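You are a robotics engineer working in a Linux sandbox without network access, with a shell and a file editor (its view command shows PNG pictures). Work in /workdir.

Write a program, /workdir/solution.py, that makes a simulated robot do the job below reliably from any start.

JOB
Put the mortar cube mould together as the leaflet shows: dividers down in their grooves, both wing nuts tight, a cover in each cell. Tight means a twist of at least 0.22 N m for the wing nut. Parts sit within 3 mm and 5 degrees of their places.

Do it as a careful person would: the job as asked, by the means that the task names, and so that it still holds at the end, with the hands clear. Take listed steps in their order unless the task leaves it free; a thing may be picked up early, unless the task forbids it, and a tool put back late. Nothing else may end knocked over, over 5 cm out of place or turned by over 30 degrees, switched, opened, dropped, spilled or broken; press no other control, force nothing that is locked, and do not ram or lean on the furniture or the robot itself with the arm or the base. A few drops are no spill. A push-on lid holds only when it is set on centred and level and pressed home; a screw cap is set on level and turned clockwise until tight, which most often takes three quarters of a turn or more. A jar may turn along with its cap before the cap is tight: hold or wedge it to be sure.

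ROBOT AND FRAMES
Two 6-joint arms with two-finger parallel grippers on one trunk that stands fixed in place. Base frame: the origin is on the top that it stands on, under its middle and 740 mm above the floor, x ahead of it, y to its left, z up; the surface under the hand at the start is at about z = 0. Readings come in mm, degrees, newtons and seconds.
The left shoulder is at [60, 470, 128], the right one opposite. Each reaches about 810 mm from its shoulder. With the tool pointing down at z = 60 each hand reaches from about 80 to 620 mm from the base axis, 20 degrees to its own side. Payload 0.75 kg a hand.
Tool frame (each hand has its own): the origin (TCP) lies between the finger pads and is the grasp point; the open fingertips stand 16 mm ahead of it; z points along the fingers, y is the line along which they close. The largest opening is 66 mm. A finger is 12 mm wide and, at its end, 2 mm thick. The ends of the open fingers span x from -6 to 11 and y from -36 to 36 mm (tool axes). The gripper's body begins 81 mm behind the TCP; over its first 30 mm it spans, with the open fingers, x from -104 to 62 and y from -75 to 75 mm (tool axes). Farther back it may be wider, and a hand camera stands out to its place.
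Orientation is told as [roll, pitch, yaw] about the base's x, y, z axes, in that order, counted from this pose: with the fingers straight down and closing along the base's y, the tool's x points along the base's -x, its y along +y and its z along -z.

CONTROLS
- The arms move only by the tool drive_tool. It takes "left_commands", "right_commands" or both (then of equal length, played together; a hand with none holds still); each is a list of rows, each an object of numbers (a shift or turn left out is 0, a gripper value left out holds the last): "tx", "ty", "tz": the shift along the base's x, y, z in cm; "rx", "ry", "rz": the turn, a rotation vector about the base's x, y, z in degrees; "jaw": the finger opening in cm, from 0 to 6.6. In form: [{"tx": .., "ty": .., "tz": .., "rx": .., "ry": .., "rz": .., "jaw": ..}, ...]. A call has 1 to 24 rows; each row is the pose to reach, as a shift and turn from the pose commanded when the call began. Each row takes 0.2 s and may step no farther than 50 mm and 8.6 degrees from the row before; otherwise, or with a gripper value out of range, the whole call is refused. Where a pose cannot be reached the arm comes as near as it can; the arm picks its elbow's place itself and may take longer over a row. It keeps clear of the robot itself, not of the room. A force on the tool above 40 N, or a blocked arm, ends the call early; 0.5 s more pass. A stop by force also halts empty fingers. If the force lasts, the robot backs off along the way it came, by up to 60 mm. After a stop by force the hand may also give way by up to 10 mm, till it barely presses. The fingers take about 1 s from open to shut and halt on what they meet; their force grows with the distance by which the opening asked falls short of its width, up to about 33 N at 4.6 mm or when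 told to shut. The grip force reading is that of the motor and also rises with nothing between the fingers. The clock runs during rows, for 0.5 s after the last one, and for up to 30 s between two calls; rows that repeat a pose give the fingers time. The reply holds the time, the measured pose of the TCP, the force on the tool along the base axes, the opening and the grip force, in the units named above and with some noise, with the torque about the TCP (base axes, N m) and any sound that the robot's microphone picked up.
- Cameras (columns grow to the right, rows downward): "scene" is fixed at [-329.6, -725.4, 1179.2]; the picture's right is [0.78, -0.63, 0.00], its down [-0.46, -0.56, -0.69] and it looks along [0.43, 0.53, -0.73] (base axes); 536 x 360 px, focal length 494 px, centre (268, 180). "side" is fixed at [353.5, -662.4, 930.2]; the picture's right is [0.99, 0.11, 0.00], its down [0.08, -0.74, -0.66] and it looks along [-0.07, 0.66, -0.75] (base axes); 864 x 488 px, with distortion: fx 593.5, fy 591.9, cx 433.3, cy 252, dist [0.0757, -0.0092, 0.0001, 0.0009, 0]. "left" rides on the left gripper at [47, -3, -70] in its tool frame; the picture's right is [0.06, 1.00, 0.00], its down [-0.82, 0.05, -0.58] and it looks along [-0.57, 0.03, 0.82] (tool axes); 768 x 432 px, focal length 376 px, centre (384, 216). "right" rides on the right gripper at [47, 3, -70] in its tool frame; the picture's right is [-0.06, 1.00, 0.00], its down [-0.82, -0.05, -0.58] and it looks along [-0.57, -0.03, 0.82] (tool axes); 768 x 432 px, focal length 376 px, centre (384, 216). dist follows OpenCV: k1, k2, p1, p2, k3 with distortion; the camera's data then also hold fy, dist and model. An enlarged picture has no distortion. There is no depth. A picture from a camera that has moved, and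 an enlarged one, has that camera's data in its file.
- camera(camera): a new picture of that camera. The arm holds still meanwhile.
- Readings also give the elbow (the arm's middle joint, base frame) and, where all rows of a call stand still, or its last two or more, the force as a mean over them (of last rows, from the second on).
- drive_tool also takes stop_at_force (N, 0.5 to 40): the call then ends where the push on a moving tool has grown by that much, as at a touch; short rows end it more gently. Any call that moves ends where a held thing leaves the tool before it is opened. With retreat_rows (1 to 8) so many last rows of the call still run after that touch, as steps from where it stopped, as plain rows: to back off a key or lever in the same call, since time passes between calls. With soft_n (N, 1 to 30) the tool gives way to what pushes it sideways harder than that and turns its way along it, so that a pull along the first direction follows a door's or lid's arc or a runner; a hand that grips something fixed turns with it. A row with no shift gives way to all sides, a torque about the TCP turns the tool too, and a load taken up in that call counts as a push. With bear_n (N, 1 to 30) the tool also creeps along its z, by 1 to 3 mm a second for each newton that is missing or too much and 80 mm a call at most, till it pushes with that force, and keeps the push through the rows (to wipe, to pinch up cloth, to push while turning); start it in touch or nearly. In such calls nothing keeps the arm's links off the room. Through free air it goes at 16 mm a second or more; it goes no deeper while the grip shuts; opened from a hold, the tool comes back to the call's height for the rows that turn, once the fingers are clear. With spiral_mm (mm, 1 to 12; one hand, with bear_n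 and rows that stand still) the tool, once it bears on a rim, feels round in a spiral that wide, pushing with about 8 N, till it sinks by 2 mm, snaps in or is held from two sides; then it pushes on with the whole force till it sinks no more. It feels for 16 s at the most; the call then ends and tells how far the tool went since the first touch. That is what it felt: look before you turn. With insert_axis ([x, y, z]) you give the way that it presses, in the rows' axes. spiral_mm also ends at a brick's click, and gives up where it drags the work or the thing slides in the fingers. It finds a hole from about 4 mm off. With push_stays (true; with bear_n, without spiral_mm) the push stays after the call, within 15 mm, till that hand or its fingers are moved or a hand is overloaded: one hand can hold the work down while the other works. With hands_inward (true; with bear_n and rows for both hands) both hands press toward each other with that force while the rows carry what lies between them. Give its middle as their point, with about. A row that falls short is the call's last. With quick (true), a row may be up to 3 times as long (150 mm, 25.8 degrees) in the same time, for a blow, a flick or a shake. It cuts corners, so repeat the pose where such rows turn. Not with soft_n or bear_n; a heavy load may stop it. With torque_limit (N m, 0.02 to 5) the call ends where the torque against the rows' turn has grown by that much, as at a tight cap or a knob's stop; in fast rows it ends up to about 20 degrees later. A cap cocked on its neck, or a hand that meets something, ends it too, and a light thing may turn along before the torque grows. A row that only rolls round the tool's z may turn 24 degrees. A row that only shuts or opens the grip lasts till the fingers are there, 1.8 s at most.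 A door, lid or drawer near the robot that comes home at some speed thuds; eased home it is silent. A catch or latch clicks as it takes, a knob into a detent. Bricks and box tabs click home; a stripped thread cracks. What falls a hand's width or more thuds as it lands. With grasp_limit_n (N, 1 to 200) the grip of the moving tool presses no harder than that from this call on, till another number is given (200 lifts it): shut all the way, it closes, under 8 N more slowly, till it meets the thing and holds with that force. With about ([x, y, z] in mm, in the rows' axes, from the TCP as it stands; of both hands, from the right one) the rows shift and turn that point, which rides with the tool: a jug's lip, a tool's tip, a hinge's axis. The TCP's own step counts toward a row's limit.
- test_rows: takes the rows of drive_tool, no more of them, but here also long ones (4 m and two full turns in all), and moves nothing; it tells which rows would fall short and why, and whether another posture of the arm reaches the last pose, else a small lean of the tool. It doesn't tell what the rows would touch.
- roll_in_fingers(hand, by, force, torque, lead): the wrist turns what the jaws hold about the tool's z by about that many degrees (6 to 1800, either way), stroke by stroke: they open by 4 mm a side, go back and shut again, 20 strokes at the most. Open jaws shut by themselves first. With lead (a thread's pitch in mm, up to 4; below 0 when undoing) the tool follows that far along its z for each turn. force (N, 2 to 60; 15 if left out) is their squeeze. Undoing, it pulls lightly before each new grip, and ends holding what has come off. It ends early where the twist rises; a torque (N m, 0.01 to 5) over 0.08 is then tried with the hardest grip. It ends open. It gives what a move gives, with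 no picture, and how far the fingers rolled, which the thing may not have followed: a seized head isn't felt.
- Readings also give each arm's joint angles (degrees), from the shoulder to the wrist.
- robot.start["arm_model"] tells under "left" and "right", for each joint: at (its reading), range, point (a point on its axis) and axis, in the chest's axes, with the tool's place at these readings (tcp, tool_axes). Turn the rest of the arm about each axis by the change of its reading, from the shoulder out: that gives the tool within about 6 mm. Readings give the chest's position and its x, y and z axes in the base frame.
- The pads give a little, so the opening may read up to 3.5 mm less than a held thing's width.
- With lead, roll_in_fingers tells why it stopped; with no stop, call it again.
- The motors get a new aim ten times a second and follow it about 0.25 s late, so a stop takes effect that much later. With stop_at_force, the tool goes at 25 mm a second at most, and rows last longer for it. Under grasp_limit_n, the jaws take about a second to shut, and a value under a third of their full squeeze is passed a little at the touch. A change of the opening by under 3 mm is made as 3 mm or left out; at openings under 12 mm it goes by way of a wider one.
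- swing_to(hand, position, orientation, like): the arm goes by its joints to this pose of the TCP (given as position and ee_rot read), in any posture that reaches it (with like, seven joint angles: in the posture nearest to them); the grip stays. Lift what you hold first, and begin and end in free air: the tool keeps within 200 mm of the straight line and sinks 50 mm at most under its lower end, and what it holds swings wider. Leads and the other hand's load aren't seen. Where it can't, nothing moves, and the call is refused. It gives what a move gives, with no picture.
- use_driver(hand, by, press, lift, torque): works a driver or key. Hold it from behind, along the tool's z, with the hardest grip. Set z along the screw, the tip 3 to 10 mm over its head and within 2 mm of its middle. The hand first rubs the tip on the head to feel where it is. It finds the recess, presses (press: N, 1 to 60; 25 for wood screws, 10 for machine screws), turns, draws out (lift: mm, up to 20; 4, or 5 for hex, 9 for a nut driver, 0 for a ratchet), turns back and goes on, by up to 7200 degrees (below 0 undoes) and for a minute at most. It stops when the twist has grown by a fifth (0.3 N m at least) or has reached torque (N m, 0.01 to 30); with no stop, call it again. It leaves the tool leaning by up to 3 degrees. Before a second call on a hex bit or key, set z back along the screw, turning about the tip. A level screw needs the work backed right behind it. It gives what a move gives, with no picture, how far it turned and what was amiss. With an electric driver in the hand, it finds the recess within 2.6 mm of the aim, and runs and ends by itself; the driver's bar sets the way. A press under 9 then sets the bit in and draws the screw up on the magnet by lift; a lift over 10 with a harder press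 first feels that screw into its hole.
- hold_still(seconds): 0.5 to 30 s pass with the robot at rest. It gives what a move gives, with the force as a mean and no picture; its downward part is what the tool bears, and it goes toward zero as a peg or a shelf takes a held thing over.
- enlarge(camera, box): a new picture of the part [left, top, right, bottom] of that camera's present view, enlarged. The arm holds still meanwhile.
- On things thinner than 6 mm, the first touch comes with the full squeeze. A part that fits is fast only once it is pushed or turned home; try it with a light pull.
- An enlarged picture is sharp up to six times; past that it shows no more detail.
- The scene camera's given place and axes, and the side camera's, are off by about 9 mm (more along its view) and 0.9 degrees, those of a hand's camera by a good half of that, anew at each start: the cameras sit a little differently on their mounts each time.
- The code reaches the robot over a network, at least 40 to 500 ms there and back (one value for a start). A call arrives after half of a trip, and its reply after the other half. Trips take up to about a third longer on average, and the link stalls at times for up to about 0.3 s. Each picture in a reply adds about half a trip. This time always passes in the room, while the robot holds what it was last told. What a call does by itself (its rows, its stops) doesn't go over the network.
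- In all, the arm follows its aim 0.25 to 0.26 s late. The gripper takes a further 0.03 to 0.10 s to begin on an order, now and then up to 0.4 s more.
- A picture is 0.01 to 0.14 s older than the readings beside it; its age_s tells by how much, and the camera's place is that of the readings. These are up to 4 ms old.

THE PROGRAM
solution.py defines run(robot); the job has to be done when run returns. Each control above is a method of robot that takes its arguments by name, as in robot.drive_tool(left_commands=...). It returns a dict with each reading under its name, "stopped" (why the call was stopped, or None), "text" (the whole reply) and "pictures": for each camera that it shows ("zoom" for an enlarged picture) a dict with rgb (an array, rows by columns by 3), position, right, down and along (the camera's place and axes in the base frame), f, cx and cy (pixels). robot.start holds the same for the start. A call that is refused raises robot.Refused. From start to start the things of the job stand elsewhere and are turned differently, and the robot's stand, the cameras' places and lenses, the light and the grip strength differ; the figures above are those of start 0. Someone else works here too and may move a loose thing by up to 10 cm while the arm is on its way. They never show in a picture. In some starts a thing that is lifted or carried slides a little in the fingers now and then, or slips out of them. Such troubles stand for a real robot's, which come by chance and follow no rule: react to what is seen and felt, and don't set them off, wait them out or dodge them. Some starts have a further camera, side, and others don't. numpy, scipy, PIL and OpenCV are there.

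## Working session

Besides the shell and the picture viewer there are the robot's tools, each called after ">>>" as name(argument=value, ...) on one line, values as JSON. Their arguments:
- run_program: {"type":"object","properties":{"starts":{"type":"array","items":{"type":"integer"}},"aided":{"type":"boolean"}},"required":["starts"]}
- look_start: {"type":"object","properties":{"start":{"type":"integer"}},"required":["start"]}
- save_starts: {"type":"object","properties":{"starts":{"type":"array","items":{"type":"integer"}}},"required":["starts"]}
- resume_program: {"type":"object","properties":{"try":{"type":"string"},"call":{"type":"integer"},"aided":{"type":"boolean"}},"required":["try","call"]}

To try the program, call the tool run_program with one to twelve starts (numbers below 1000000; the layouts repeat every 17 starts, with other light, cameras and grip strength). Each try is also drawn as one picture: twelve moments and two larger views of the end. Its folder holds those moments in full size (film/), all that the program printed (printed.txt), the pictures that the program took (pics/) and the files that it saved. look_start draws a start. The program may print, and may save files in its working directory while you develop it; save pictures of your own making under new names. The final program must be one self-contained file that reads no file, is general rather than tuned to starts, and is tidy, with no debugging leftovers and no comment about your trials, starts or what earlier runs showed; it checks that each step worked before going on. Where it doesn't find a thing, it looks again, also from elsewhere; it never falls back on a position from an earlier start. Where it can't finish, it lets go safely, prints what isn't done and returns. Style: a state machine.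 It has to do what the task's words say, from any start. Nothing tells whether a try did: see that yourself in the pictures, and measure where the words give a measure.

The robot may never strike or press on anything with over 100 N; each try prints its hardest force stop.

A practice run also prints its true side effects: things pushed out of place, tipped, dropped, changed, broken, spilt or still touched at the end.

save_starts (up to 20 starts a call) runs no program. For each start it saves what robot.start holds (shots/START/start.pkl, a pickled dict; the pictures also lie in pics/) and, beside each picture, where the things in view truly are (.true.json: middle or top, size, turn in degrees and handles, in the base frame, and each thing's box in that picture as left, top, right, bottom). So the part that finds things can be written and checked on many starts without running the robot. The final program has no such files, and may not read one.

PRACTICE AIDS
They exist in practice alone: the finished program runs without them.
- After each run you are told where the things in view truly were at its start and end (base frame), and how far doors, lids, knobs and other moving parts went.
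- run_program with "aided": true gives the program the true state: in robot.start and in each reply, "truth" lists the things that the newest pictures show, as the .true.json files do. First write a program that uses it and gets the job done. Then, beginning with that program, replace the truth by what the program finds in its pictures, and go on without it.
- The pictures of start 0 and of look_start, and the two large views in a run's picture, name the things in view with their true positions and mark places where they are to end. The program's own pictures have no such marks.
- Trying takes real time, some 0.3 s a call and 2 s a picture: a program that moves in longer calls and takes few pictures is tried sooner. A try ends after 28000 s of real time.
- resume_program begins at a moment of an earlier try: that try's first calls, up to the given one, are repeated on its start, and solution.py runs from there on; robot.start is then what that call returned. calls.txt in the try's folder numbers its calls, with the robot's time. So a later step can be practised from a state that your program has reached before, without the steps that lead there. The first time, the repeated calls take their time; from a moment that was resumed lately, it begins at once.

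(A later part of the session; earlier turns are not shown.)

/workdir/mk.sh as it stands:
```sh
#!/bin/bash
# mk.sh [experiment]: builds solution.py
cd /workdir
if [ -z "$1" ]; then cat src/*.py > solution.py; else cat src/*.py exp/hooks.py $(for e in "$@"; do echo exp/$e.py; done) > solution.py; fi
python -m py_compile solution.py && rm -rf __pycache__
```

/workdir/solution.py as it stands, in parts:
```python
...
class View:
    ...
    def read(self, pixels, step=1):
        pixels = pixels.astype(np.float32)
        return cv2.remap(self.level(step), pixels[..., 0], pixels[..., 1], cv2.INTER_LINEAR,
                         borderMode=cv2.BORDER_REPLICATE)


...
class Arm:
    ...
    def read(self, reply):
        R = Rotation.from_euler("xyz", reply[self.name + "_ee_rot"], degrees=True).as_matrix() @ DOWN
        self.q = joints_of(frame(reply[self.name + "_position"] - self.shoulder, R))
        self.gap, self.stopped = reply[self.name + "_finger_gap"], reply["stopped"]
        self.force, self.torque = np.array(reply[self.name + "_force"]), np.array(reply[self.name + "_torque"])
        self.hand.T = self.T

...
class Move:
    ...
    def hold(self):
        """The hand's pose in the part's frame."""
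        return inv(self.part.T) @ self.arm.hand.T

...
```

```bash
cd /workdir; cat src/a_geometry.py src/b_parts.py
```

```text
import copy
import itertools
import re
from enum import Enum, auto

import cv2
import numpy as np
from scipy import ndimage
from scipy.spatial import ConvexHull
from scipy.spatial.transform import Rotation

# ---------------------------------------------------------------- geometry

X, Y, Z = np.eye(3)
DOWN = np.diag([-1.0, 1.0, -1.0])
norm, inv = np.linalg.norm, np.linalg.inv


def unit(v):
    return v / np.maximum(norm(v, axis=-1, keepdims=True), 1e-12)


def turn(vector):
    """Rotation matrix of a rotation vector in degrees."""
    return cv2.Rodrigues(np.radians(np.asarray(vector, float)))[0]


def turn_of(R):
    """Rotation vector in degrees of a rotation matrix."""
    return Rotation.from_matrix(R[:3, :3]).as_rotvec(degrees=True)


def spin(axis, degrees):
    """Rotation matrices about a unit axis, for one angle or an array of them."""
    x, y, z = axis
    a, K = np.radians(np.asarray(degrees, float))[..., None, None], np.array([[0, -z, y], [z, 0, -x], [-y, x, 0]])
    return np.eye(3) + np.sin(a) * K + (1 - np.cos(a)) * (K @ K)


def frame(p=(0, 0, 0), R=np.eye(3)):
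    T = np.zeros(np.broadcast_shapes(np.shape(p)[:-1], R.shape[:-2]) + (4, 4))
    T[..., :3, :3], T[..., :3, 3], T[..., 3, 3] = R, p, 1
    return T


def flat(x, y, yaw, z=0.0):
    return frame((x, y, z), spin(Z, yaw))


def carry(T, points):
    return np.asarray(points, float) @ T[:3, :3].T + T[:3, 3]


def nudge(T, step):
    """T shifted and turned (mm, degrees) in its own axes."""
    return T @ frame(step[:3], turn(step[3:]))


def step_between(A, B):
    D = inv(A) @ B
    return np.r_[D[:3, 3], turn_of(D)]


def shifted(T, v):
    return frame(T[..., :3, 3] + v, T[..., :3, :3])


def yaw_of(T):
    return np.degrees(np.arctan2(T[1, 0], T[0, 0]))


def angle(a, b):
    return np.degrees(np.arccos(np.clip(unit(a) @ unit(b), -1, 1)))


def wrap(a, period=360):
    return (a + period / 2) % period - period / 2


def corners(low, high):
    return np.array(list(itertools.product(*zip(low, high))), float)


class Solid:
    """A convex body, given by points that span it."""

    def __init__(self, points):
        hull = ConvexHull(points)
        self.points = hull.points[hull.vertices]
        self.triangles = hull.points[hull.simplices]
        self.planes = np.unique(hull.equations.round(5), axis=0)
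        self.middle = (self.points.min(0) + self.points.max(0)) / 2
        self.radius = norm(self.points - self.middle, axis=1).max()

    def hides(self, points, eye):
        """Which of the points the body hides from the eye."""
        ray = points - eye
        to_middle = self.middle - eye
        t = np.clip(ray @ to_middle / np.einsum("ij,ij->i", ray, ray), 0, 1)
        near = norm(ray * t[:, None] - to_middle, axis=1) < self.radius
        if near.any():
            start = self.planes[:, :3] @ eye + self.planes[:, 3]
            slope = ray[near] @ self.planes[:, :3].T
            slope[np.abs(slope) < 1e-9] = 1e-9
            t = -start / slope
            enter = np.where(slope < 0, t, 0).max(1)
            leave = np.where(slope > 0, t, 1).min(1)
            near[near] = np.maximum(enter, 0) < np.minimum(leave, 1)
        return near

    def distance(self, points):
        return (points @ self.planes[:, :3].T + self.planes[:, 3]).max(-1)

    def skin(self, spacing):
        """Points all over its surface."""
        points = []
        for a, b, c in self.triangles:
            n = int(max(norm(b - a), norm(c - a), norm(c - b)) / spacing) + 1
            u, v = np.triu_indices(n + 1)
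            points.append(a + np.outer(u / n, b - a) + np.outer(1 - v / n, c - a))
        points = np.vstack(points)
        return np.vstack([self.points, points[np.unique(np.round(points / spacing), axis=0, return_index=True)[1]]])


class Shape:
    """A rigid part: sampled edges that a camera can see, and convex solids."""

    SPACING = 0.7

    def __init__(self, name, paint, weight=0.0, period=360):
        self.name, self.paint, self.weight, self.period = name, paint, weight, period
        self.runs, self.cones, self.solids = [], [], []

    def _add(self, *columns):
        self.runs.append(np.stack(np.broadcast_arrays(*columns), 1))

    def edge(self, a, b, n1, n2, hollow=False):
        """A straight edge between two faces with the outward normals n1 and n2."""
        a, b, n1, n2 = (np.asarray(v, float) for v in (a, b, n1, n2))
        length = norm(b - a)
        count = int(length / self.SPACING + 0.618) + 1
        t = (np.arange(count) + 0.5) / count
        for piece in np.array_split(t, int(length / 43.3) + 1):
            self._faces(a + piece[:, None] * (b - a), unit(b - a), n1, n2, hollow)

    def _faces(self, points, tangent, n1, n2, hollow):
        cos = np.sum(n1 * n2, -1, keepdims=True)
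        sign = 1 if hollow else -1
        self._add(points, tangent, n1, n2, sign * unit(n2 - cos * n1), sign * unit(n1 - cos * n2))

    def rim(self, x, y, z, r, up=1, bore=False, hollow=False):
        """The circle where a level face meets an upright cylinder or bore."""
        for quarter in np.array_split(np.linspace(0, 2 * np.pi, 64, endpoint=False), 4):
            out = np.c_[np.cos(quarter), np.sin(quarter), 0 * quarter]
            self._faces([x, y, z] + r * out, np.cross(Z, out), Z * up, -out if bore else out, hollow)

    def outline(self, points, normal, depth, skip=(), back=True):
        """Edges of a prism: points go anticlockwise round its face, and it reaches depth behind."""
        points, normal = np.asarray(points, float), np.asarray(normal, float)
        along = np.roll(points, -1, 0) - points
        out = unit(np.cross(along, normal))
        for k, p in enumerate(points):
            q = p - normal * depth
            if k not in skip:
                self.edge(p, p + along[k], normal, out[k])
                if back:
                    self.edge(q, q + along[k], -normal, out[k])
                if (k - 1) % len(points) not in skip:
                    self.edge(p, q, out[k - 1], out[k], np.cross(along[k - 1], along[k]) @ normal < 0)

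    def block(self, low, high):
        self.solids.append(Solid(corners(low, high)))

    def box(self, low, high, **how):
        (x0, y0, z0), (x1, y1, z1) = low, high
        self.outline([(x0, y0, z1), (x1, y0, z1), (x1, y1, z1), (x0, y1, z1)], Z, z1 - z0, **how)
        self.block(low, high)

    def cone(self, x, y, z0, r0, z1, r1, seen=True):
        """An upright cylinder or cone, whose outline depends on the view."""
        if seen:
            self.cones.append((x, y, z0, r0, z1, r1))
        a = np.linspace(0, 2 * np.pi, 12, endpoint=False)
        self.solids.append(Solid(np.vstack([np.c_[x + r * np.cos(a), y + r * np.sin(a), z + 0 * a]
                                            for z, r in ((z0, r0), (z1, r1))])))

    def finish(self, spacing=6.0):
        """Work out what follows from the solids and edges; plenty is a length of edges in sight that is enough to judge by."""
        self.points = np.vstack([s.points for s in self.solids])
        self.middle = (self.points.min(0) + self.points.max(0)) / 2
        self.radius = norm(self.points - self.middle, axis=1).max()
        self.plenty = 60 + 1.2 * self.radius
        self.skin = np.vstack([s.skin(spacing) for s in self.solids])
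        self.samples = np.concatenate(self.runs + [np.zeros((0, 6, 3))])
        self.run_of = np.repeat(np.arange(len(self.runs)), [len(r) for r in self.runs])
        return self

    def edges_for(self, eye):
        """Samples (point, tangent, two normals, two ways into the faces) and their run numbers."""
        samples, runs, run = [self.samples], [self.run_of], len(self.runs)
        for x, y, z0, r0, z1, r1 in self.cones:
            dx, dy = eye[0] - x, eye[1] - y
            cos = (r0 + (r1 - r0) * (eye[2] - z0) / (z1 - z0)) / max(np.hypot(dx, dy), 1e-6)
            count = int((z1 - z0) / self.SPACING + 0.618) + 1
            t = ((np.arange(count) + 0.5) / count)[:, None]
            for side in (-1, 1) if abs(cos) < 0.9 else ():
                a = np.arctan2(dy, dx) + side * np.arccos(cos)
                out = np.array([np.cos(a), np.sin(a), 0])
                low, high = [x, y, z0] + r0 * out, [x, y, z1] + r1 * out
                facing = unit(eye - low) * 0.3
                samples.append(np.stack(np.broadcast_arrays(
                    low + t * (high - low), unit(high - low), out + facing, out - facing, -out, -out), 1))
                runs.append(np.full(count, run))
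                run += 1
        return np.concatenate(samples), np.concatenate(runs).astype(int)

    def hides(self, points, eye):
        hidden = np.zeros(len(points), bool)
        ray = points - eye
        t = np.clip(ray @ (self.middle - eye) / np.einsum("ij,ij->i", ray, ray), 0, 1)
        near = np.flatnonzero(norm(eye + ray * t[:, None] - self.middle, axis=1) < self.radius)
        for solid in self.solids:
            if len(near):
                behind = solid.hides(points[near], eye)
                hidden[near[behind]] = True
                near = near[~behind]
        return hidden

    def distance(self, points):
        """How far the nearest of the points is from the shape; below 0 inside it."""
        return min(s.distance(points).min() for s in self.solids)


# ---------------------------------------------------------------- the kit and the gripper (mm, N)

PLATE_TOP, PIN_TOP, STUD_TOP = 14.0, 27.5, 97.0
STUD_X, PIN_X, PIN_Y = 126.0, 99.0, 32.0
GROOVES, CELLS = (-84.0, -28.0, 28.0, 84.0), (-56.0, 0.0, 56.0)
WALL_TOP = PLATE_TOP + 50
LUG_TOP = WALL_TOP + 6
SPACER_TOP = LUG_TOP + 20
RACK_FLOOR, RACK_SLOTS = 6.0, (-54.0, -18.0, 18.0, 54.0)
PLUG = 6.0
THREAD_TOP, PITCH = 96.7, 1.25


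def plate_shape():
    s = Shape("plate", "grey", period=180)
    s.box((-144.6, -54.6, 0), (144.6, 54.6, PLATE_TOP))
    for a in (-1, 1):
        s.cone(a * STUD_X, 0, PLATE_TOP, 3.95, STUD_TOP - 2, 3.95)
        s.cone(a * STUD_X, 0, STUD_TOP - 2, 3.95, STUD_TOP, 3.1, seen=False)
        s.rim(a * STUD_X, 0, STUD_TOP, 3.1)
        for y in (-PIN_Y, PIN_Y):
            s.cone(a * PIN_X, y, PLATE_TOP, 2.85, PIN_TOP - 3.5, 2.85)
            s.cone(a * PIN_X, y, PIN_TOP - 3.5, 2.85, PIN_TOP, 1.2)
            s.rim(a * PIN_X, y, PIN_TOP, 1.2)
            s.rim(a * PIN_X, y, PLATE_TOP, 2.85, hollow=True)
    return s.finish()


def wall_shape():
    """Its grooves are on its -y side."""
    s = Shape("wall", "grey", 3.8)
    half, thick, groove, floor = 108, 6.95, 3.6, -3.05
    face = [(-half, -thick)]
    for x in GROOVES:
        face += [(x - groove, -thick), (x - groove, floor), (x + groove, floor), (x + groove, -thick)]
    face += [(half, -thick)]
    s.outline([(x, y, 50) for x, y in face + [(half, thick), (-half, thick)]], Z, 50)
    s.block((-half, floor, 0), (half, thick, 50))
    for (x0, _), (x1, _) in zip(face[::4], face[1::4]):
        s.block((x0, -thick, 0), (x1, 0, 50))
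    for x in (-PIN_X, PIN_X):
        s.rim(x, 0, 50, 3.5, bore=True)
    return s.finish()


def divider_shape():
    s = Shape("divider", "brass", 1.0, 180)
    s.box((-2.85, -28.35, 0), (2.85, 28.35, 50))
    return s.finish()


def collar_shape():
    s = Shape("collar", "blue", 1.5, 180)
    (x0, y0), (x1, y1), top, lug = (85.6, 29.5), (89.45, 33.4), 19.8, 5.8
    s.outline([(-x1, -y1, top), (x1, -y1, top), (x1, y1, top), (-x1, y1, top)], Z, top)
    s.outline([(-x0, -y0, top), (-x0, y0, top), (x0, y0, top), (x0, -y0, top)], Z, top)
    for a in (-1, 1):
        s.block((-x1, a * y0, 0), (x1, a * y1, top))
        s.block((a * x0, -y1, 0), (a * x1, y1, top))
        s.box((a * x1, -a * 18, 0), (a * 141, a * 18, lug), skip=(3,))
        s.rim(a * STUD_X, 0, lug, 4.8, bore=True)
        s.edge((a * x1, -18, lug), (a * x1, 18, lug), Z, a * X, hollow=True)
    return s.finish()


def spacer_shape():
    s = Shape("spacer", "dark", 0.2, 0)
    s.cone(0, 0, 0, 11, 20, 11)
    for z, up in ((0, -1), (20, 1)):
        s.rim(0, 0, z, 11, up)
        s.rim(0, 0, z, 4.4, up, bore=True)
    return s.finish()


def nut_shape():
    """Its wings stand out along x."""
    s = Shape("wing nut", "grey", 0.3, 180)
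    s.cone(0, 0, 0, 9.05, 12.35, 9.05)
    for z, up in ((0, -1), (12.35, 1)):
        s.rim(0, 0, z, 9.05, up)
        s.rim(0, 0, z, 4.25, up, bore=True)
    for a in (-1, 1):
        wing = np.array([(a * x, -a * 2.1, z) for x, z in
                         ((8.85, 3), (15.1, 5.75), (21.85, 14.5), (21.8, 24), (14.1, 24), (7.5, 12.35))])
        s.outline(wing, -a * Y, 4.2, skip=(5,))
        s.solids.append(Solid(np.vstack([wing, wing * [1, -1, 1]])))
    return s.finish()


def cover_shape():
    s = Shape("cover", "orange", 0.4, 90)
    s.box((-23.3, -23.3, 0), (23.3, 23.3, PLUG))
    s.box((-26.7, -26.7, PLUG), (26.7, 26.7, 9.7))
    s.cone(0, 0, 9.7, 8.5, 21, 8.5)
    s.cone(0, 0, 24, 10.2, 38, 10.2)
    s.cone(0, 0, 21, 8.5, 40, 9.5, seen=False)
    s.rim(0, 0, 9.7, 8.5, hollow=True)
    s.rim(0, 0, 39.3, 9.5)
    return s.finish()


def rack_shape():
    s = Shape("rack", "wood", period=180)
    s.box((-70, -34.9, 0), (70, 34.9, 5.5))
    ends = [-70] + [x + a * 4 for x in RACK_SLOTS for a in (-1, 1)] + [70]
    for x0, x1 in zip(ends[::2], ends[1::2]):
        s.box((x0, -34.9, 5.5), (x1, 34.9, 15.5), back=False)
    return s.finish()


def finger_shape(side):
    """In the tool's axes, with its pad at y = 0."""
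    s = Shape("finger", "dark")
    front, back, heel, tip, knuckle = np.array(
        [(9, 0, 16), (-0.7, 0, 16), (-23.2, 6.1, -45), (9.1, 1.9, 16), (18.4, 21.5, -30)]) * [1, side, 1]
    s.edge(front, back, -side * Y, Z)
    s.edge(back, heel, -side * Y, -X)
    s.edge(tip, tip + 0.8 * (knuckle - tip), X, side * Y + 0.3 * Z)
    rest = np.array([(-0.7, 1.9, 16), (-23.2, 28, -45), (18, 2, -45), (18, 28, -45)]) * [1, side, 1]
    s.solids.append(Solid(np.vstack([front, back, heel, tip, knuckle, rest])))
    s.block((-23, side * 5, -78), (23, side * 43, -37))
    return s.finish()


def palm_shape():
    s = Shape("palm", "dark")
    s.block((-26, -76, -115), (31, 76, -74))
    s.block((-35, -62, -110), (-26, 62, -72))
    s.block((-106, -24, -150), (-26, 24, -82))
    s.block((31, -16, -92), (63, 16, -58))
    s.block((-36, -40, -235), (36, 40, -115))
    return s.finish(13)


def leaflet_shape():
    """Its foot runs along y, and it leans back along x."""
    s = Shape("leaflet", "white")
    up, half = np.array([152, 0, 262.5]), 213.3 * Y
    s.outline([half, -half, up - half, up + half], unit(np.cross(up, Y)), 2, back=False)
    for share in np.arange(0, 1, 0.05):
        low, high = share * up, (share + 0.05) * up
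        s.solids.append(Solid([p + side * half for p in (low, high, low + 4 * X, high + 4 * X) for side in (-1, 1)]))
    s.solids.append(Solid([p + side * half for p in (4 * X, 190 * X, 40 * Z + 190 * X, 40 * Z + 25 * X) for side in (-1, 1)]))
    return s.finish(40)


def stand_shape():
    """The robot's post, which leans back, and the feet of its arms."""
    s = Shape("stand", "dark")
    s.cone(0, 0, 0, 55, 100, 45, seen=False)
    s.solids.append(Solid(np.vstack([corners((x - 30, -30, z), (x + 30, 30, z)) for x, z in ((-10, 100), (-220, 850))])))
    for y in (-470, 470):
        s.cone(60, y, 0, 110, 15, 110, seen=False)
        s.cone(60, y, 0, 65, 170, 65, seen=False)
    return s.finish(200)


def limb_shape(length):
    s = Shape("limb", "dark")
    s.block((-45, -45, -40), (45, 45, length + 45))
    return s.finish(200)


def block_shape(low, high):
    s = Shape("block", "dark")
    s.block(low, high)
    return s.finish(500)


PLATE, WALL, DIVIDER, COLLAR = plate_shape(), wall_shape(), divider_shape(), collar_shape()
SPACER, NUT, COVER, RACK = spacer_shape(), nut_shape(), cover_shape(), rack_shape()
FINGERS, PALM, LIMB = {side: finger_shape(side) for side in (-1, 1)}, palm_shape(), limb_shape(303)
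LEAFLET, STAND = leaflet_shape(), stand_shape()
KIT = {PLATE: 1, COLLAR: 1, COVER: 3, RACK: 1, WALL: 2, NUT: 2, SPACER: 2, DIVIDER: 4}
REVERSIBLE = (WALL, DIVIDER, SPACER)
UPRIGHT = np.eye(4)


def lying(shape, tilts, rolls):
    """Poses of a part that touches the table, rolled about its own z and then tilted about x by these angles."""
    turns = [spin(X, tilt) @ spin(Z, roll) for tilt in tilts for roll in rolls]
    return [frame((0, -R[1] @ shape.middle, -np.min(shape.points @ R[2])), R) for R in turns]


QUARTERS = (0, 90, 180, 270)
# How a part may be found at first, how else it can come to rest, and from which leans it falls upright.
LAID_OUT = {shape: [UPRIGHT] for shape in KIT} | {NUT: [UPRIGHT] + lying(NUT, [90], [0])}
FALLEN = {WALL: lying(WALL, [90], QUARTERS), DIVIDER: lying(DIVIDER, [90], QUARTERS),
          SPACER: lying(SPACER, [90], range(0, 360, 30)),
          COVER: lying(COVER, [120], QUARTERS) + lying(COVER, [180], [0]),
          NUT: lying(NUT, [90], (15, 165, 195, 345)) + lying(NUT, [119], (0, 180))}
LEANING = {COVER: lying(COVER, (20, 40), QUARTERS), NUT: lying(NUT, (20, 33), (0, 180))}


def rests_of(shape):
    return LAID_OUT[shape] + FALLEN.get(shape, [])


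def unlike(shape, poses):
    """Those of the poses that don't merely repeat another by the shape's symmetry."""
    return [T for T in poses if (np.degrees(np.arctan2(*T[2, :2].round(6) + 0.0)) + 0.1) % 360 < max(shape.period, 1)]


def tumbles_of(shape):
    """A coarse grid of all the ways in which a part may lie across other things."""
    poses = [UPRIGHT]
    for tilt in np.arange(22.5, 91 if shape in REVERSIBLE else 181, 22.5):
        poses += lying(shape, [tilt], np.linspace(0, 360, 4 * round(4 * np.sin(np.radians(tilt))) or 1, endpoint=False))
    return [T for T in unlike(shape, poses) if np.max(carry(T, shape.points)[:, 2]) < 140]


def settled(shape, T):
    """The pose that a part takes when it is let go at T on the table, and the rest that it is then in."""
    rest = max(rests_of(shape), key=lambda rest: rest[2, :3] @ T[2, :3])
    return flat(*carry(T, shape.middle)[:2], yaw_of(T @ inv(rest))) @ rest, rest
```

```bash
cd /workdir; cat src/d_arm.py src/h_wrench.py
```

```text
# ---------------------------------------------------------------- the arms

UPPER_ARM, FOREARM, HAND = np.array([59.57, 0, 300.04]), 300.0, 199.75
FULL_OPENING = 66.0


class Trouble(Exception):
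    """A step did not work out."""


def links(q):
    """From the shoulder: the tool's frame, and a point on each joint's axis with that axis."""
    q = np.moveaxis(q, -1, 0)
    upper = spin(Z, q[0]) @ spin(Y, q[1])
    lower = upper @ spin(Y, q[2])
    rolled = lower @ spin(Z, q[3])
    R = rolled @ spin(Y, q[4]) @ spin(Z, q[5])
    elbow = upper @ UPPER_ARM
    wrist = elbow + FOREARM * lower[..., 2]
    axes = [Z + 0 * elbow, upper[..., 1], upper[..., 1], lower[..., 2], rolled[..., 1], R[..., 2]]
    return (frame(wrist + HAND * R[..., 2], R),
            np.stack([0 * elbow, 0 * elbow, elbow, wrist, wrist, wrist], -2), np.stack(axes, -2))


def joints_of(T):
    """The joint angles, elbow up, that bring the tool nearest to T, from the shoulder."""
    x, y, z = np.moveaxis(T[..., :3, 3] - HAND * T[..., :3, 2], -1, 0)
    upper = norm(UPPER_ARM)
    cos = np.clip((x * x + y * y + z * z - upper ** 2 - FOREARM ** 2) / (2 * upper * FOREARM), -1, 1)
    bend, crank = np.arccos(cos), np.arctan2(UPPER_ARM[0], UPPER_ARM[2])
    lean = np.arctan2(np.hypot(x, y), z) - np.arctan2(FOREARM * np.sin(bend), upper + FOREARM * cos)
    waist, shoulder, elbow = np.degrees([np.arctan2(y, x), lean - crank, bend + crank])
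    M = spin(Y, -shoulder - elbow) @ spin(Z, -waist) @ T[..., :3, :3]
    wrist = np.degrees([np.arctan2(M[..., 1, 2], M[..., 0, 2]), np.arccos(np.clip(M[..., 2, 2], -1, 1)),
                        np.arctan2(M[..., 2, 1], -M[..., 2, 0])])
    return np.stack([waist, shoulder, elbow, *wrist], -1)


def torques(q, load=0.0):
    """What the arm's weight and a load at the tool put on each joint, in N m."""
    T, points, axes = links(q)
    elbow, wrist = points[..., 2, :], points[..., 3, :]
    total = np.zeros(np.shape(q))
    for weight, middle, count in ((7.8, 0.65 * elbow, 2), (7.4, 0.45 * elbow + 0.55 * wrist, 3),
                                  (7.8, T[..., :3, :] @ [-12, 0, -115, 1], 6), (load, T[..., :3, 3], 6)):
        lever = middle[..., None, :] - points
        total[..., :count] += weight * (lever[..., 0] * axes[..., 1] - lever[..., 1] * axes[..., 0])[..., :count] / 1000
    return total


class Calibration:
    """Where a hand truly is for given joint readings, learnt from its camera's pictures.

    Its numbers: the joints' offsets, their give under weight, the shoulder's pose, the tool's pose.
    """

    SIGMA = np.r_[[3] * 6, 0, [0.2] * 5, 16, 16, 7, [0.4] * 3, [1.5] * 3, [0.4] * 3]
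    FLOOR = np.diag(np.repeat([0.4, 0.1], 3) ** 2)

    def __init__(self, shoulder):
        self.shoulder, self.sightings = shoulder, []
        self.errors, self.spread = np.zeros(24), np.eye(24)

    @property
    def ready(self):
        return len(self.sightings) >= 4

    @property
    def shift(self):
        """How far the robot stands from where the frame of the pictures has it."""
        return (self.errors * self.SIGMA)[12:15] * [1, 1, 0]

    def _parts(self, q, load):
        offsets, give, base, tool = np.split(self.errors * self.SIGMA, 4)
        return offsets + give * torques(q, load), nudge(frame(self.shoulder), base), nudge(np.eye(4), tool)

    def pose(self, q, load=0.0):
        bend, base, tool = self._parts(q, load)
        return base @ links(q + bend)[0] @ tool

    def joints(self, T, load=0.0):
        _, base, tool = self._parts(np.zeros(6), 0)
        q = joints_of(inv(base) @ T @ inv(tool))
        return q - self._parts(q - self.errors[:6] * self.SIGMA[:6], load)[0]

    def slopes(self, q):
        T, points, axes = links(q + self._parts(q, 0)[0])
        p, R = T[:3, 3], T[:3, :3]

        def turning(points, axes):
            return np.c_[np.radians(np.cross(axes, p - points)) @ R, axes @ R].T

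        joints = turning(points, axes)
        shifts = np.r_[R.T, np.zeros((3, 3))]
        return np.c_[joints, joints * torques(q), shifts, turning(0, np.eye(3)), np.eye(6)] * self.SIGMA

    def doubt(self, q):
        J = self.slopes(q)
        return np.sqrt(np.diag(J @ self.spread @ J.T + self.FLOOR))

    def learn(self, q, hand):
        self.sightings.append((q, hand.T, np.linalg.inv(hand.spread + self.FLOOR)))
        for _ in range(3 if len(self.sightings) < 8 else 1):
            H, pull = np.eye(24), -self.errors
            for q, T, weight in self.sightings:
                J, miss = self.slopes(q), step_between(self.pose(q), T)
                if len(self.sightings) > 5:
                    weight = weight / (1 + miss @ weight @ miss / 30)
                H, pull = H + J.T @ weight @ J, pull + J.T @ weight @ miss
            self.spread = np.linalg.inv(H)
            self.errors = self.errors + self.spread @ pull


class Arm:
    """One arm. Its joints stick till their aim is a band ahead, so every move aims that much beyond."""

    LOW, HIGH = np.array([-75.5, -30, 34, -160, 15, -168]), np.array([63, 67, 160, 160, 122, 168])
    STIFFNESS = np.array([4.0, 2.1, 3.0, 0.7, 1.4, 0.4])
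    JOINT_STEP = np.array([4.0, 4.0, 4.5, 7.0, 6.0, 7.5])

    def __init__(self, robot, name):
        self.robot, self.name, self.side = robot, name, 1 if name == "left" else -1
        self.shoulder = np.array([60.0, 470.0 * self.side, 128.0])
        self.calibration = Calibration(self.shoulder)
        self.low, self.high = self.LOW.copy(), self.HIGH.copy()
        self.low[0], self.high[0] = sorted([self.side * self.LOW[0], self.side * self.HIGH[0]])
        self.parked = np.array([-5.0, -10, 90, 0, 100, 0] if name == "left" else [-45.0, 20, 75, 0, 85, 0])
        self.offset, self.hand = np.eye(4), Pose(np.eye(4), (1, 1))
        self.held, self.jaw = None, FULL_OPENING
        self.wait()
        self.aim = self.q - self.sag(self.q)
        camera = camera_frame(robot.camera(camera=name)["pictures"][name])
        self.mount = Pose(inv(shifted(links(self.q)[0], self.shoulder)) @ camera, (3.5, 3.5, 5, 0.35, 0.35, 0.35))

    def find_camera(self):
        """Learn how the hand's camera sits from the fingers in its pictures."""
        views = []
        for jaw in (36, 10, FULL_OPENING):
            self.grip(jaw)
            views.append(View(self.robot.camera(camera=self.name)["pictures"][self.name], self.mount))
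            views[-1].bodies = gripper(np.eye(4), self.gap)[:2]
        if Fit(views, [self.mount]).support()[0] < 0.6:
            self.mount.T = self.mount.prior
            raise Trouble("the %s camera does not show the fingers" % self.name)

    def read(self, reply):
        R = Rotation.from_euler("xyz", reply[self.name + "_ee_rot"], degrees=True).as_matrix() @ DOWN
        self.q = joints_of(frame(reply[self.name + "_position"] - self.shoulder, R))
        self.gap, self.stopped = reply[self.name + "_finger_gap"], reply["stopped"]
        self.force, self.torque = np.array(reply[self.name + "_force"]), np.array(reply[self.name + "_torque"])
        self.hand.T = self.T

    @property
    def load(self):
        return self.held.shape.weight if self.held else 0.0

    @property
    def twist(self):
        """The torque against a roll that turns clockwise as the hand sees it, in N m."""
        return -self.torque @ self.T[:3, 2]

    def pose_at(self, q):
        T = self.calibration.pose(q, self.load)
        return frame(T[..., :3, 3] + self.offset[:3, 3], self.offset[:3, :3] @ T[..., :3, :3])

    @property
    def T(self):
        return self.pose_at(self.q)

    def limbs(self):
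        ends = links(self.q)[1][1:4] + self.shoulder
        across = spin(Z, self.q[0]) @ Y
        return [Body(LIMB, frame(a, np.c_[np.cross(across, unit(b - a)), across, unit(b - a)]))
                for a, b in zip(ends, ends[1:])]

    def seen_at(self, T):
        """Take T as the hand's true pose, here and nearby."""
        model = self.calibration.pose(self.q, self.load)
        self.offset, self.hand.T = frame(T[:3, 3] - model[:3, 3], T[:3, :3] @ model[:3, :3].T), T

    def joints(self, T):
        plain = frame(T[..., :3, 3] - self.offset[:3, 3], self.offset[:3, :3].T @ T[..., :3, :3])
        return self.calibration.joints(plain, self.load)

    def farthest_back(self, q):
        """The least shoulder angle at which the upper arm stays off a wall beside the robot."""
        return -np.degrees(np.arcsin(0.25 / np.sin(np.radians(-self.side * q[..., 0])).clip(0.25, 1)))

    def room(self, q):
        """How many degrees the joint nearest to its limit has left."""
        return np.minimum(np.minimum(q - self.low, self.high - q).min(-1), q[..., 1] - self.farthest_back(q))

    def strain(self, q, load=0.0):
        """How awkward a posture is. Stretched or folded far, the arm reads its joints' friction as a large force."""
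        room, elbow = self.room(q), q[..., 2]
        cost = (25 / (elbow - 22 - load / 2).clip(1)) ** 4 + (34 / (172 - elbow).clip(1)) ** 4
        cost += 3 / (room.clip(0) + 3) + (8 / q[..., 4].clip(1)) ** 2
        return np.where(room < 0, np.inf, cost)

    def band(self, q):
        return np.array([0.12, 0.35 + 0.1 * abs(torques(q, self.load)[1]), 0.42, 0.18, 0.23, 0.17])

    def sag(self, q):
        weight = torques(q)
        return (torques(q, self.load) - weight) / self.STIFFNESS + weight * [0, 0.2, 0.1, 0, 0, 0]

    def rows(self, aims, **more):
        """The rows of one call that lead through these joint aims."""
        start, turned, rows = links(self.aim)[0], np.zeros(3), []
        for T in links(np.array(aims))[0]:
            short = turn_of(T[:3, :3] @ start[:3, :3].T)
            turned = min(short, short - 360 * unit(short), key=lambda vector: norm(vector - turned))
            values = np.r_[(T[:3, 3] - start[:3, 3]) / 10, turned]
            rows.append(dict(zip(("tx", "ty", "tz", "rx", "ry", "rz"), map(float, values)), **more))
        return {self.name + "_commands": rows}

    def send(self, aims, jaw=None, expect_stop=False, **options):
        """Play joint aims, one for each row or more where a step is too long. False after an expected stop."""
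        steps, last = [], self.aim
        for aim in aims:
            step = step_between(links(last)[0], links(aim)[0])
            count = int(max(norm(step[:3]) / 47, norm(step[3:]) / 8.2)) + 1
            steps += list(np.linspace(last, aim, count + 1)[1:])
            last = aim
        self.jaw = self.jaw if jaw is None else jaw
        for first in range(0, len(steps), 24):
            call = steps[first:first + 24]
            self.read(self.robot.drive_tool(**self.rows(call, jaw=self.jaw / 10), **options))
            self.aim = self.q - self.sag(self.q) if self.stopped else call[-1]
            if self.stopped and not expect_stop:
                raise Trouble("the %s hand was stopped: %s" % (self.name, self.stopped))
            if self.stopped:
                return False
        return True

    def reaches(self, hands):
        """Whether the robot itself finds these poses, in turn, in reach and clear of its body."""
        goals = self.joints(np.array(hands))
        above = goals[0] + [0, -15, 0, 0, 15, 0]
        lead = np.linspace(self.aim, above.clip(self.low, self.high), 15)[1:]
        verdict = self.robot.test_rows(**self.rows([*lead, *goals])).get(self.name + " hand would fall short", "")
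        return all(int(row) <= len(lead) for row in re.findall(r"\d+", verdict.split("(")[0]))

    def follow(self, path, jaw=None, relax=True, free=True, **options):
        """Move through joint angles, one set for each row.

        With relax the joints end unstrained. A free move is one that touches nothing:
        what it falls short by is then put down to the model and not to a push.
        """
        path = np.array([self.q, *path])
        moving = np.ptp(path, axis=0) > 0.04
        ways = np.sign(np.diff(path, axis=0)) * moving
        ways = np.vstack([ways[:1], ways])
        aims = [q - self.sag(q) + way * self.band(q) for q, way in zip(path, ways)]
        aims += [aims[-1], path[-1] - self.sag(path[-1])] if relax else []
        before = self.q
        if self.send(aims, jaw, **options) and free:
            band, neutral = self.band(self.q), self.q - self.sag(self.q)
            slid = (ways[-1] * (self.q - before) > 0.3) | (np.ptp(path, axis=0) > 3)
            self.aim = neutral + np.where(slid, 0 if relax else ways[-1] * band,
                                          np.clip(self.aim - neutral, -band, band))

    def duration(self, path):
        """The rows that each leg of a path needs. Near full stretch a brisk move reads as a large force."""
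        steps = np.abs(np.diff(path, axis=0)) / self.JOINT_STEP
        steps[:, 1:3] /= ((np.minimum(path[1:], path[:-1])[:, 2:3] - 38) / 45).clip(0.2, 1)
        return steps.max(1)

    @staticmethod
    def eased(count):
        """Shares of a way for about so many rows at full speed, with a gentle start and end."""
        steps = np.ones(int(np.ceil(count)))
        steps = np.r_[0.5, steps, 0.55, 0.2] if count > 1.5 else steps if count > 0 else np.ones(1)
        return np.cumsum(steps) / steps.sum()

    def line(self, T, speed=100.0):
        """Joint angles along the straight way to T, at a speed in mm a second."""
        start = self.T
        step = step_between(start, T)
        count = max(norm(step[:3]) / (0.2 * speed), self.duration(np.array([self.q, self.joints(T)]))[0])
        return [self.joints(nudge(start, share * step)) for share in self.eased(count)]

    def slide(self, T, speed=100.0, **how):
        self.follow(self.line(T, speed), **how)

    def miss(self, T):
        """How far the hand is from T: the shift along the base's axes and the turn in degrees."""
        now = self.T
        return T[:3, 3] - now[:3, 3], norm(turn_of(T[:3, :3] @ now[:3, :3].T))

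    def settle(self, T, within=1.0, tries=4):
        for _ in range(tries):
            shift, twist = self.miss(T)
            if norm(shift) < within and twist < 0.4 + 0.3 * within:
                break
            self.slide(T, 40)

    def relax(self):
        """Stop pushing."""
        self.send([self.q - self.sag(self.q)])

    def grip(self, jaw):
        """Open or shut the fingers where the hand is."""
        self.send([self.aim], jaw)

    def grips(self, width):
        """Whether the shut fingers have something of about this width between them."""
        return max(width - 5, 1.5) < self.gap < width + 4

    def wait(self, seconds=0.5):
        self.read(self.robot.hold_still(seconds=seconds))


def finger_skin(gap):
    return np.vstack([shape.skin + Y * side * gap / 2 for side, shape in FINGERS.items()])


def gripper(hand, gap):
    return [Body(shape, hand, frame(Y * side * gap / 2)) for side, shape in FINGERS.items()] + [Body(PALM, hand)]

# ---------------------------------------------------------------- turning a wing nut


class Wrench:
    """Open fingers that stand astride a nut's wings and turn it by rolling, half a turn for each stroke."""

    GAP, PLAY, LIFT = 29.0, 55.0, 28.0
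    TIGHT = 0.5
    ROLL = np.eye(6)[5]

    def __init__(self, bench, nut):
        self.bench, self.nut, self.turned = bench, nut, 0.0
        self.stud = nut.seat.poses[0, :2, 3]
        self.place(yaw_of(nut.pose.T))
        self.arm, self.axis, self.low, self.high = self.stance()

    def place(self, yaw):
        """Put the nut on its stud, as far down as it has been turned."""
        z, plate = max(THREAD_TOP - self.turned / 360 * PITCH, SPACER_TOP), self.bench.plate.pose
        self.nut.put(plate.T @ flat(*self.stud, yaw, z), (0.2, 0.2, 0.5, 0, 0, 10), plate)

    def hands(self, arm, axis, rolls, lift):
        """The hand's poses at these readings of its last joint, so many mm above the wings' middle."""
        across = unit(np.cross(axis, X))
        R = np.c_[np.cross(across, axis), across, axis] @ spin(Z, [0, 180])
        q = arm.joints(frame(self.nut.T[:3, 3] + Z * (17 + 15 * (1 + axis[2]) + lift) - 8 * axis, R)).mean(0)
        return arm.pose_at(q + np.multiply.outer(np.asarray(rolls) - q[5], self.ROLL))

    def hand(self, roll, lift=0.0):
        return self.hands(self.arm, self.axis, roll, lift)

    def stance(self):
        """The arm, the tool's axis and the span of rolls that leave the most room."""
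        terrain, rolls, stances = self.bench.terrain(but=self.nut), np.arange(-162.0, 163, 6), []
        ways = spin(Z, np.arange(0, 360, 30)) @ X
        axes = [-Z] + [spin(way, tilt) @ -Z for tilt in (7, 14, 21, 27, 32, 37) for way in ways]
        for arm, axis in itertools.product(self.bench.arms, axes):
            hands = np.array([self.hands(arm, axis, rolls, lift) for lift in (SPACER_TOP - THREAD_TOP, self.LIFT)])
            strain = arm.strain(arm.joints(hands) * (1 - self.ROLL)).max()
            if np.isfinite(strain):
                fingers, palm = terrain.hand_room(hands, self.GAP)
                runs, count = ndimage.label(((fingers > 1) & (palm > 10)).all(0))
                span = max((rolls[runs == k + 1] for k in range(count)), key=len, default=[0])
                if np.ptp(span) >= 215:
                    cost = (angle(axis, -Z) / 15) ** 2 + 2 * strain + (360 - np.ptp(span)) / 100
                    stances.append((cost, arm, axis, max(span[0], span[-1] - 300), span[-1]))
        if not stances:
            raise Trouble("no room to turn a wing nut")
        return min(stances, key=lambda stance: stance[0])[1:]

    def square(self):
        """The roll at which the wings run midway between the fingers, and the roll to come down at."""
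        rolls = self.low - 35 + np.arange(0, 180, 2)
        roll = rolls[np.argmin(np.abs(self.hand(rolls)[:, :3, 1] @ self.nut.T[:3, 0]))]
        return roll, max(roll + 15, self.low)

    def stroke(self, by=180.0):
        """Turn the nut on by up to so many degrees. True once it is tight."""
        bench, arm, nut = self.bench, self.arm, self.nut
        bench.travel(arm, self.hand(self.square()[1], self.LIFT), self.GAP)
        bench.look(arm, nut, (0.4, 0.4, 1, 0, 0, 12))
        if nut.lost or norm(nut.pose.T[:2, 3] - self.stud) > 3:
            raise Trouble("a wing nut is not seen on its stud")
        self.place(yaw_of(nut.pose.T))
        square, entry = self.square()
        if abs(entry - arm.q[5]) > 40:
            bench.travel(arm, self.hand(entry, self.LIFT))
        arm.slide(self.hand(entry, 20), 60)
        arm.settle(self.hand(entry, 20), 1.2, 2)
        arm.slide(self.hand(entry), 50)
        arm.settle(self.hand(entry), 3, 1)
        if arm.miss(self.hand(entry))[0][2] < -4:
            raise Trouble("the fingers came down on a wing")
        tight = self.roll(min(square + self.PLAY + by, self.high))
        turned = max(arm.q[5] - square - self.PLAY, 0)
        self.turned += turned
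        self.place(yaw_of(nut.pose.T) - turned)
        arm.send([arm.aim - 20 * self.ROLL])
        arm.slide(self.hand(arm.q[5], self.LIFT), 100)
        return tight

    def roll(self, end):
        """Roll on to this reading of the last joint, by small steps where it goes hard. True where the nut holds."""
        arm, easy, sweep = self.arm, 3, 360
        for _ in range(60):
            if easy >= 3:
                easy, aim = 0, arm.aim + min(end - arm.q[5], sweep) * self.ROLL
                if not arm.send([aim], expect_stop=True, torque_limit=0.3):
                    sweep = 30
                elif arm.twist < 0.3 and arm.q[5] > end - 5:
                    break
            arm.send([arm.aim + 3 * self.ROLL])
            arm.wait()
            easy = easy + 1 if arm.twist < 0.2 else 0
            if arm.twist > self.TIGHT:
                return True
            if arm.q[5] > end or norm(arm.miss(self.hand(arm.q[5]))[0]) > 7:
                break
        return False
```

```bash
cd /workdir; cat src/g_plan.py
```

```text
# ---------------------------------------------------------------- how to take a part and where to put it

PAD = np.array([4.0, 0, 8])


class Grip:
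    """A way to hold a part: the hand's pose in the part's frame, and the width between the pads.

    The open hand may come with a lean, which the part takes on as the fingers shut.
    """

    def __init__(self, point, closing, along, width, slack, back=0.0, cost=0.0, lean=0.0):
        R = np.c_[np.cross(closing, along), closing, along]
        self.T, self.coming = (frame(point, R @ spin(X, a)) @ frame(-PAD - back * Z) for a in (0, lean))
        self.width, self.opening, self.cost = width, min(width + slack, FULL_OPENING), cost


def grips_of(shape):
    def family(point, closing, width, slack, tilt, along=-Z, cost=0.0, leans=(), **more):
        """Grips that close either way along a line, with the hand tilted about it by up to so many degrees."""
        ways = [(slack, 0, cost), (8, 0, cost + 1.5)] + [(slack, lean, cost + 1.5) for lean in leans]
        grips = [Grip(point, side * closing, spin(closing, a) @ along, width, play, cost=price, lean=lean, **more)
                 for side in (1, -1) for a in range(-tilt, tilt + 1, 10) for play, lean, price in ways]
        return [g for g in grips if Body(PALM, g.T).distance(Body(shape, UPRIGHT)) > 0]

    def around(*more, **named):
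        return [g for closing in spin(Z, range(0, 180, 30)) @ X for g in family(more[0], closing, *more[1:], **named)]

    def across_height(point, width, slack, alongs, cost=2, **more):
        return [g for along in alongs for g in family(point, Z, width, slack, 40, along, cost, **more)]

    if shape is WALL:
        return family((0, 0, 34), Y, 14, 16, 50, leans=(-10, 10)) + [
            g for x in (0, -35, 35, -70, 70) for g in across_height((x, 0, 25), 50, 16, (Y, -Y), cost=2 + (x / 20) ** 2)]
    if shape is DIVIDER:
        return (family((0, 0, 28), X, 6, 13, 60) + family((0, 0, 39), X, 6, 13, 50, cost=1.5)
                + family((0, 0, 30), Y, 57, 9, 130, cost=2) + family((0, 0, 41), Y, 57, 9, 40, cost=2.5)
                + across_height((0, 0, 25), 50, 14, (X, -X)))
    if shape is COLLAR:
        return [g for side in (-1, 1) for g in family((0, side * 31.45, 12), Y, 4, 16, 50)]
    if shape is SPACER:
        return around((0, 0, 12), 22, 16, 120)
    if shape is COVER:
        return (around((0, 0, 31), 20, 18, 90)
                + [g for closing in (X, Y) for g in family((0, 0, 8), closing, 53, 12, 180, cost=3)]
                + [g for side in (X, Y, -X, -Y) for g in across_height(19.5 * side + 4.85 * Z, 9.7, 12, [-side], cost=4)])
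    return family((0, 0, 19), X, 44, 14, 150, back=2.5) + across_height((0, 0, 6.5), 13, 14, (Y, -Y), back=4, leans=(-29, 29))


GRIPS = {shape: grips_of(shape) for shape in (WALL, DIVIDER, COLLAR, SPACER, COVER, NUT)}


class Seat:
    """Where a part is to go: its poses that count as right, and how far below its entry it rests.

    From the height guided on down, the part slides home by itself; the fingers may let it go early where they
    would be in the way, and must where they would make it bind. A seat between parts shifts with their play.
    """

    def __init__(self, shape, poses, depth, guided=0.0, on=None, between=()):
        self.shape, self.poses, self.depth, self.guided = shape, np.array(poses), depth, guided
        self.on, self.between = on, between
        self.early = (24 if shape is COLLAR else 0, max(guided - 4, 0)) if on else (0, Planner.RISE)

    def places(self):
        play = sum(part.pose.T[:3, 3] * [1, 1, 0] / len(self.between) for part in self.between)
        return self.on.T @ shifted(self.poses, play) if self.on else self.poses

    def takes(self, part):
        """Count the part as fitted if it stands here, and tell whether it does."""
        T = inv(self.on.T) @ part.T
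        pose = min(self.poses, key=lambda pose: abs(wrap(yaw_of(T) - yaw_of(pose))))
        off = step_between(*(each @ frame(self.shape.middle) for each in (pose, T)))
        twist = abs(off[5]) if self.shape not in (SPACER, NUT) else 0
        right = not part.lost and norm(off[:2]) < 3 and abs(off[2]) < 2.5 and norm(off[3:5]) < 4.5 and twist < 5
        part.seat = self if right else None
        if right:
            part.put(self.on.T @ flat(*carry(T, self.shape.middle)[:2], yaw_of(T), pose[2, 3]), flatly(0.3, 0.3), self.on)
        return right


def leaflet_steps(plate, walls):
    """The seats on the plate, step by step."""
    def seats(shape, places, z, top, guided, step, between=()):
        return [Seat(shape, [flat(x, 0, yaw, z) for yaw in range(0, 360, step)], top - z, guided, plate.pose, between)
                for x in places]

    studs = (STUD_X, -STUD_X)
    return [[Seat(WALL, [flat(0, y, yaw, PLATE_TOP)], PIN_TOP - PLATE_TOP, 5, plate.pose)
             for y, yaw in ((PIN_Y, 0), (-PIN_Y, 180))],
            seats(DIVIDER, GROOVES, PLATE_TOP, WALL_TOP, 28, 180, walls),
            seats(COLLAR, [0], WALL_TOP, STUD_TOP, 30.5, 180),
            seats(SPACER, studs, LUG_TOP, STUD_TOP, 16, 15),
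            seats(NUT, studs, THREAD_TOP, THREAD_TOP + 2, 2.5, 15),
            seats(COVER, CELLS, WALL_TOP - PLUG, WALL_TOP + 20, 3.5, 90, walls)]


class Move:
    """One carry: the arm and the grip that take a part to one of a seat's poses.

    The hand takes it so many mm higher (rise) and lets it go so many mm higher (early) for the fingers to have room.
    """

    def __init__(self, cost, part, arm, grip, seat, number, rise, early):
        self.cost, self.part, self.arm, self.grip = cost, part, arm, grip
        self.seat, self.number, self.rise, self.early = seat, number, rise, early

    @property
    def place(self):
        return self.seat.places()[self.number]

    @property
    def off(self):
        """Where the part is, from its place along the base's axes."""
        return self.part.T[:3, 3] - self.place[:3, 3]

    @property
    def foot(self):
        """How high the corners of the part's foot are over its place."""
        points = self.part.shape.points
        return carry(inv(self.place) @ self.part.T, points[points[:, 2] < 0.1])[:, 2]

    @property
    def hold(self):
        """The hand's pose in the part's frame."""
        return inv(self.part.T) @ self.arm.hand.T

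    def taking(self, back=0.0):
        return shifted(self.part.T @ self.grip.coming @ frame(-Z * back), Z * self.rise)

    def setting(self, height, aside=(0, 0)):
        """The hand's pose that has the part so high over its place."""
        return shifted(self.place, np.r_[aside, height]) @ (self.hold if self.arm.held else self.grip.T)

    def in_reach(self, bench):
        taking = self.arm.held or bench.reaches(self.arm, [self.taking(APPROACH), self.taking()])
        return taking and bench.reaches(self.arm, [self.setting(self.seat.depth + 12), self.setting(self.early)])


class Planner:
    """Chooses how a part gets to a seat with the most room, if need be by way of free spots on the table.

    Its costs are arrays by arm, pose and grip, and infinite for what cannot be done.
    """

    RELAY, RISE = 4.0, 10.5

    def __init__(self, bench, part, carry=None):
        """With carry, the Move that has the part in hand, it goes on from the hold that the hand has."""
        self.bench, self.part, self.terrain = bench, part, bench.terrain(but=part)
        self.grips = list(GRIPS[part.shape])
        if carry:
            self.grips.append(copy.copy(carry.grip))
            self.grips[-1].T, self.grips[-1].cost = carry.hold, np.inf
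        self.openings, self.costs = np.array([(g.opening, g.cost) for g in self.grips]).T
        self.holds, self.comings = np.array([(g.T, g.coming) for g in self.grips]).swapaxes(0, 1)
        if carry:
            self.start, self.rises = np.full((2, 1, len(self.grips)), np.inf), np.zeros((1, len(self.grips)))
            self.start[bench.arms.index(carry.arm), 0, -1] = 0
        else:
            self.start, self.rises = self.taking(part.T[None])

    def batches(self, poses, holds, wanted):
        """For each opening: the numbers of the poses and grips that leave the hand steep enough, and its poses there."""
        steep = (poses[:, 2] @ holds[:, :, 2].T < -0.45) & wanted
        for opening in set(self.openings):
            pose, grip = np.nonzero(steep & (self.openings == opening))
            if len(pose):
                yield opening, pose, grip, poses[pose] @ holds[grip]

    def strain(self, hands, opening):
        """The cost, by arm and column, of the open hand being at the poses in all these rows."""
        hands = np.array(hands)
        costs = np.array([arm.strain(arm.joints(hands), self.part.shape.weight).max(0) for arm in self.bench.arms])
        for hand in hands:
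            chosen = np.isfinite(costs).any(0)
            fingers, palm = self.terrain.hand_room(hand[chosen], opening)
            cramped = ((3 / fingers.clip(1)) ** 2 + (12 / palm.clip(1)) ** 2) / len(hands)
            costs[:, chosen] += np.where((fingers < 1) | (palm < 4), np.inf, cramped)
        return costs + (np.degrees(np.arccos(-hands[0, :, 2, 2].clip(-1, 1))) / 35) ** 2

    def taking(self, poses):
        """The costs of taking the part from these poses, and how far the hand is raised for it."""
        costs, rises = np.full((2, len(poses), len(self.grips)), np.inf), np.zeros((len(poses), len(self.grips)))
        for opening, pose, grip, hands in self.batches(poses, self.comings, np.isfinite(self.costs)):
            rise = self.terrain.rise(hands, opening)
            pose, grip, hands, rise = (column[rise < self.RISE] for column in (pose, grip, hands, rise))
            hands, rises[pose, grip] = shifted(hands, np.outer(rise, Z)), np.maximum(rise - 1, 0)
            passed = [hands @ frame(-Z * back) for back in (0, 20, APPROACH)] + [shifted(hands, Z * LIFT)]
            costs[:, pose, grip] = self.strain(passed, opening) + (rise / 5) ** 2
        return self.costs + costs, rises

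    def early(self, seat, hands, opening):
        rise = self.terrain.rise(hands, opening)
        return np.clip(rise + 3 * (rise > 0), *seat.early)

    def setting(self, seat, wanted=True):
        costs = np.full((2, len(seat.poses), len(self.grips)), np.inf)
        for opening, pose, grip, hands in self.batches(seat.places(), self.holds, wanted):
            early = self.early(seat, hands, opening)
            low, high = shifted(hands, np.outer(early, Z)), shifted(hands, Z * (seat.depth + 8))
            fall = (early - seat.early[0]) / (12 if seat.on else 1)
            costs[:, pose, grip] = self.strain([low, high, low @ frame(-Z * 30)], opening) + fall
        return costs

    def spots(self, rests):
        """A seat made of these rests at places on the table that are well clear of everything."""
        shape = self.part.shape
        x, y = np.mgrid[190:470:20, -230:340:20].reshape(2, -1)
        points, skin = np.c_[x, y, 0 * x], np.vstack([shape.points, shape.skin[::3]])
        points = points[np.all([norm((points - arm.shoulder)[:, :2], axis=1) > 290 for arm in self.bench.arms], 0)]
        poses = frame(points)[:, None] @ frame(R=spin(Z, np.arange(0, 360, 30)))

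        def free(poses, rest):
            return self.terrain.room(poses, carry(rest, skin) * [1, 1, 0])[0] >= 12

        ring = np.vstack([r * spin(Z, np.arange(0, 360, 15)) @ X + Z * r / 2 for r in (25, 50, 80, 110)])
        openness = sum(self.terrain.room(frame(points), piece)[0] for piece in np.split(ring, 16))
        worth, chosen = np.where(free(poses, UPRIGHT).any(1), openness - norm(points - [280, 0, 0], axis=1) / 5, -np.inf), []
        for _ in range(4):
            best = np.argmax(worth)
            if np.isfinite(worth[best]):
                chosen += [T @ rest for rest in rests for T in poses[best][free(poses[best], rest)]]
            worth[norm(points - points[best], axis=1) < 90] = -np.inf
        return Seat(shape, chosen, 6 + shape.radius / 4)

    def options(self, seats, rests):
        """Seats that the part may go to next, with the costs from there on; rests are those allowed on the way."""
        options = [(seat, self.setting(seat, bool(rests) or np.isfinite(self.start).any(0))) for seat in seats]
        if rests and len((spots := self.spots(rests)).poses):
            by_spot = setting = self.setting(spots)
            if seats:
                retaking = self.taking(np.array([settled(spots.shape, T)[0] for T in spots.poses]))[0]
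                onward = np.min([costs.min(1, keepdims=True) for _, costs in options], 0)
                for _ in range(3):
                    by_spot = setting + self.RELAY + (retaking + onward).min((0, 2))[:, None]
                    onward = np.minimum(onward, by_spot.min(1, keepdims=True))
            options.append((spots, by_spot))
        return options

    def moves(self, seats, rests):
        """The cheapest few Moves toward these seats; with no seats, just to the table."""
        moves = []
        for seat, costs in self.options(seats, rests):
            costs = costs + self.start
            for index in np.argsort(costs, None)[:40]:
                arm, number, grip = np.unravel_index(index, costs.shape)
                if np.isfinite(costs.flat[index]):
                    early = self.early(seat, seat.places()[[number]] @ self.holds[grip], self.openings[grip])[0]
                    moves.append(Move(costs.flat[index], self.part, self.bench.arms[arm], self.grips[grip], seat, number,
                                      self.rises[0, grip], early))
        return moves
```

```bash
cd /workdir; python - <<'E'
p='src/a_geometry.py'; s=open(p).read()
s='''"""Puts the mortar cube mould together in the order of its leaflet.

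Models of the parts are fitted to the edges in the pictures, which also tells where the hands truly are.
The state machine at the end of the file (Job) takes each part to its seat, checks that it sits there,
and turns the wing nuts till they hold.
"""
'''+s
open(p,'w').write(s)
E
./mk.sh; wc solution.py; grep -n "print(" solution.py; grep -n "open(\|pickle\|imwrite\|import os\|#" solution.py | cut -c1-150; cp -r src backup/src_1545
```

```text
  2418  14613 116533 solution.py
2041:                print("%s: %s" % (state.name.lower(), trouble))
2327:        print("a %s is in place" % move.part.shape.name)
2358:            print("a wing nut is tight after %.1f turns" % (wrench.turned / 360))
2411:            print("finish: %s" % trouble)
2414:        print("Not done: " + ", ".join(left) if left else "The mould is together.")
18:# ---------------------------------------------------------------- geometry
240:# ---------------------------------------------------------------- the kit and the gripper (mm, N)
425:# How a part may be found at first, how else it can come to rest, and from which leans it falls upright.
456:# ---------------------------------------------------------------- fitting shapes to pictures
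769:# ---------------------------------------------------------------- finding things in a picture
801:    # From and to, relative to the table's colour: the logarithms of brightness, red by blue, and red by green.
909:# ---------------------------------------------------------------- the arms
1229:# ---------------------------------------------------------------- what stands on the bench
1231:# The shifts and turns, in the tool's axes, that flat pads leave to a part.
1647:# ---------------------------------------------------------------- how to take a part and where to put it
1900:# ---------------------------------------------------------------- turning a wing nut
2000:# ---------------------------------------------------------------- the job
```

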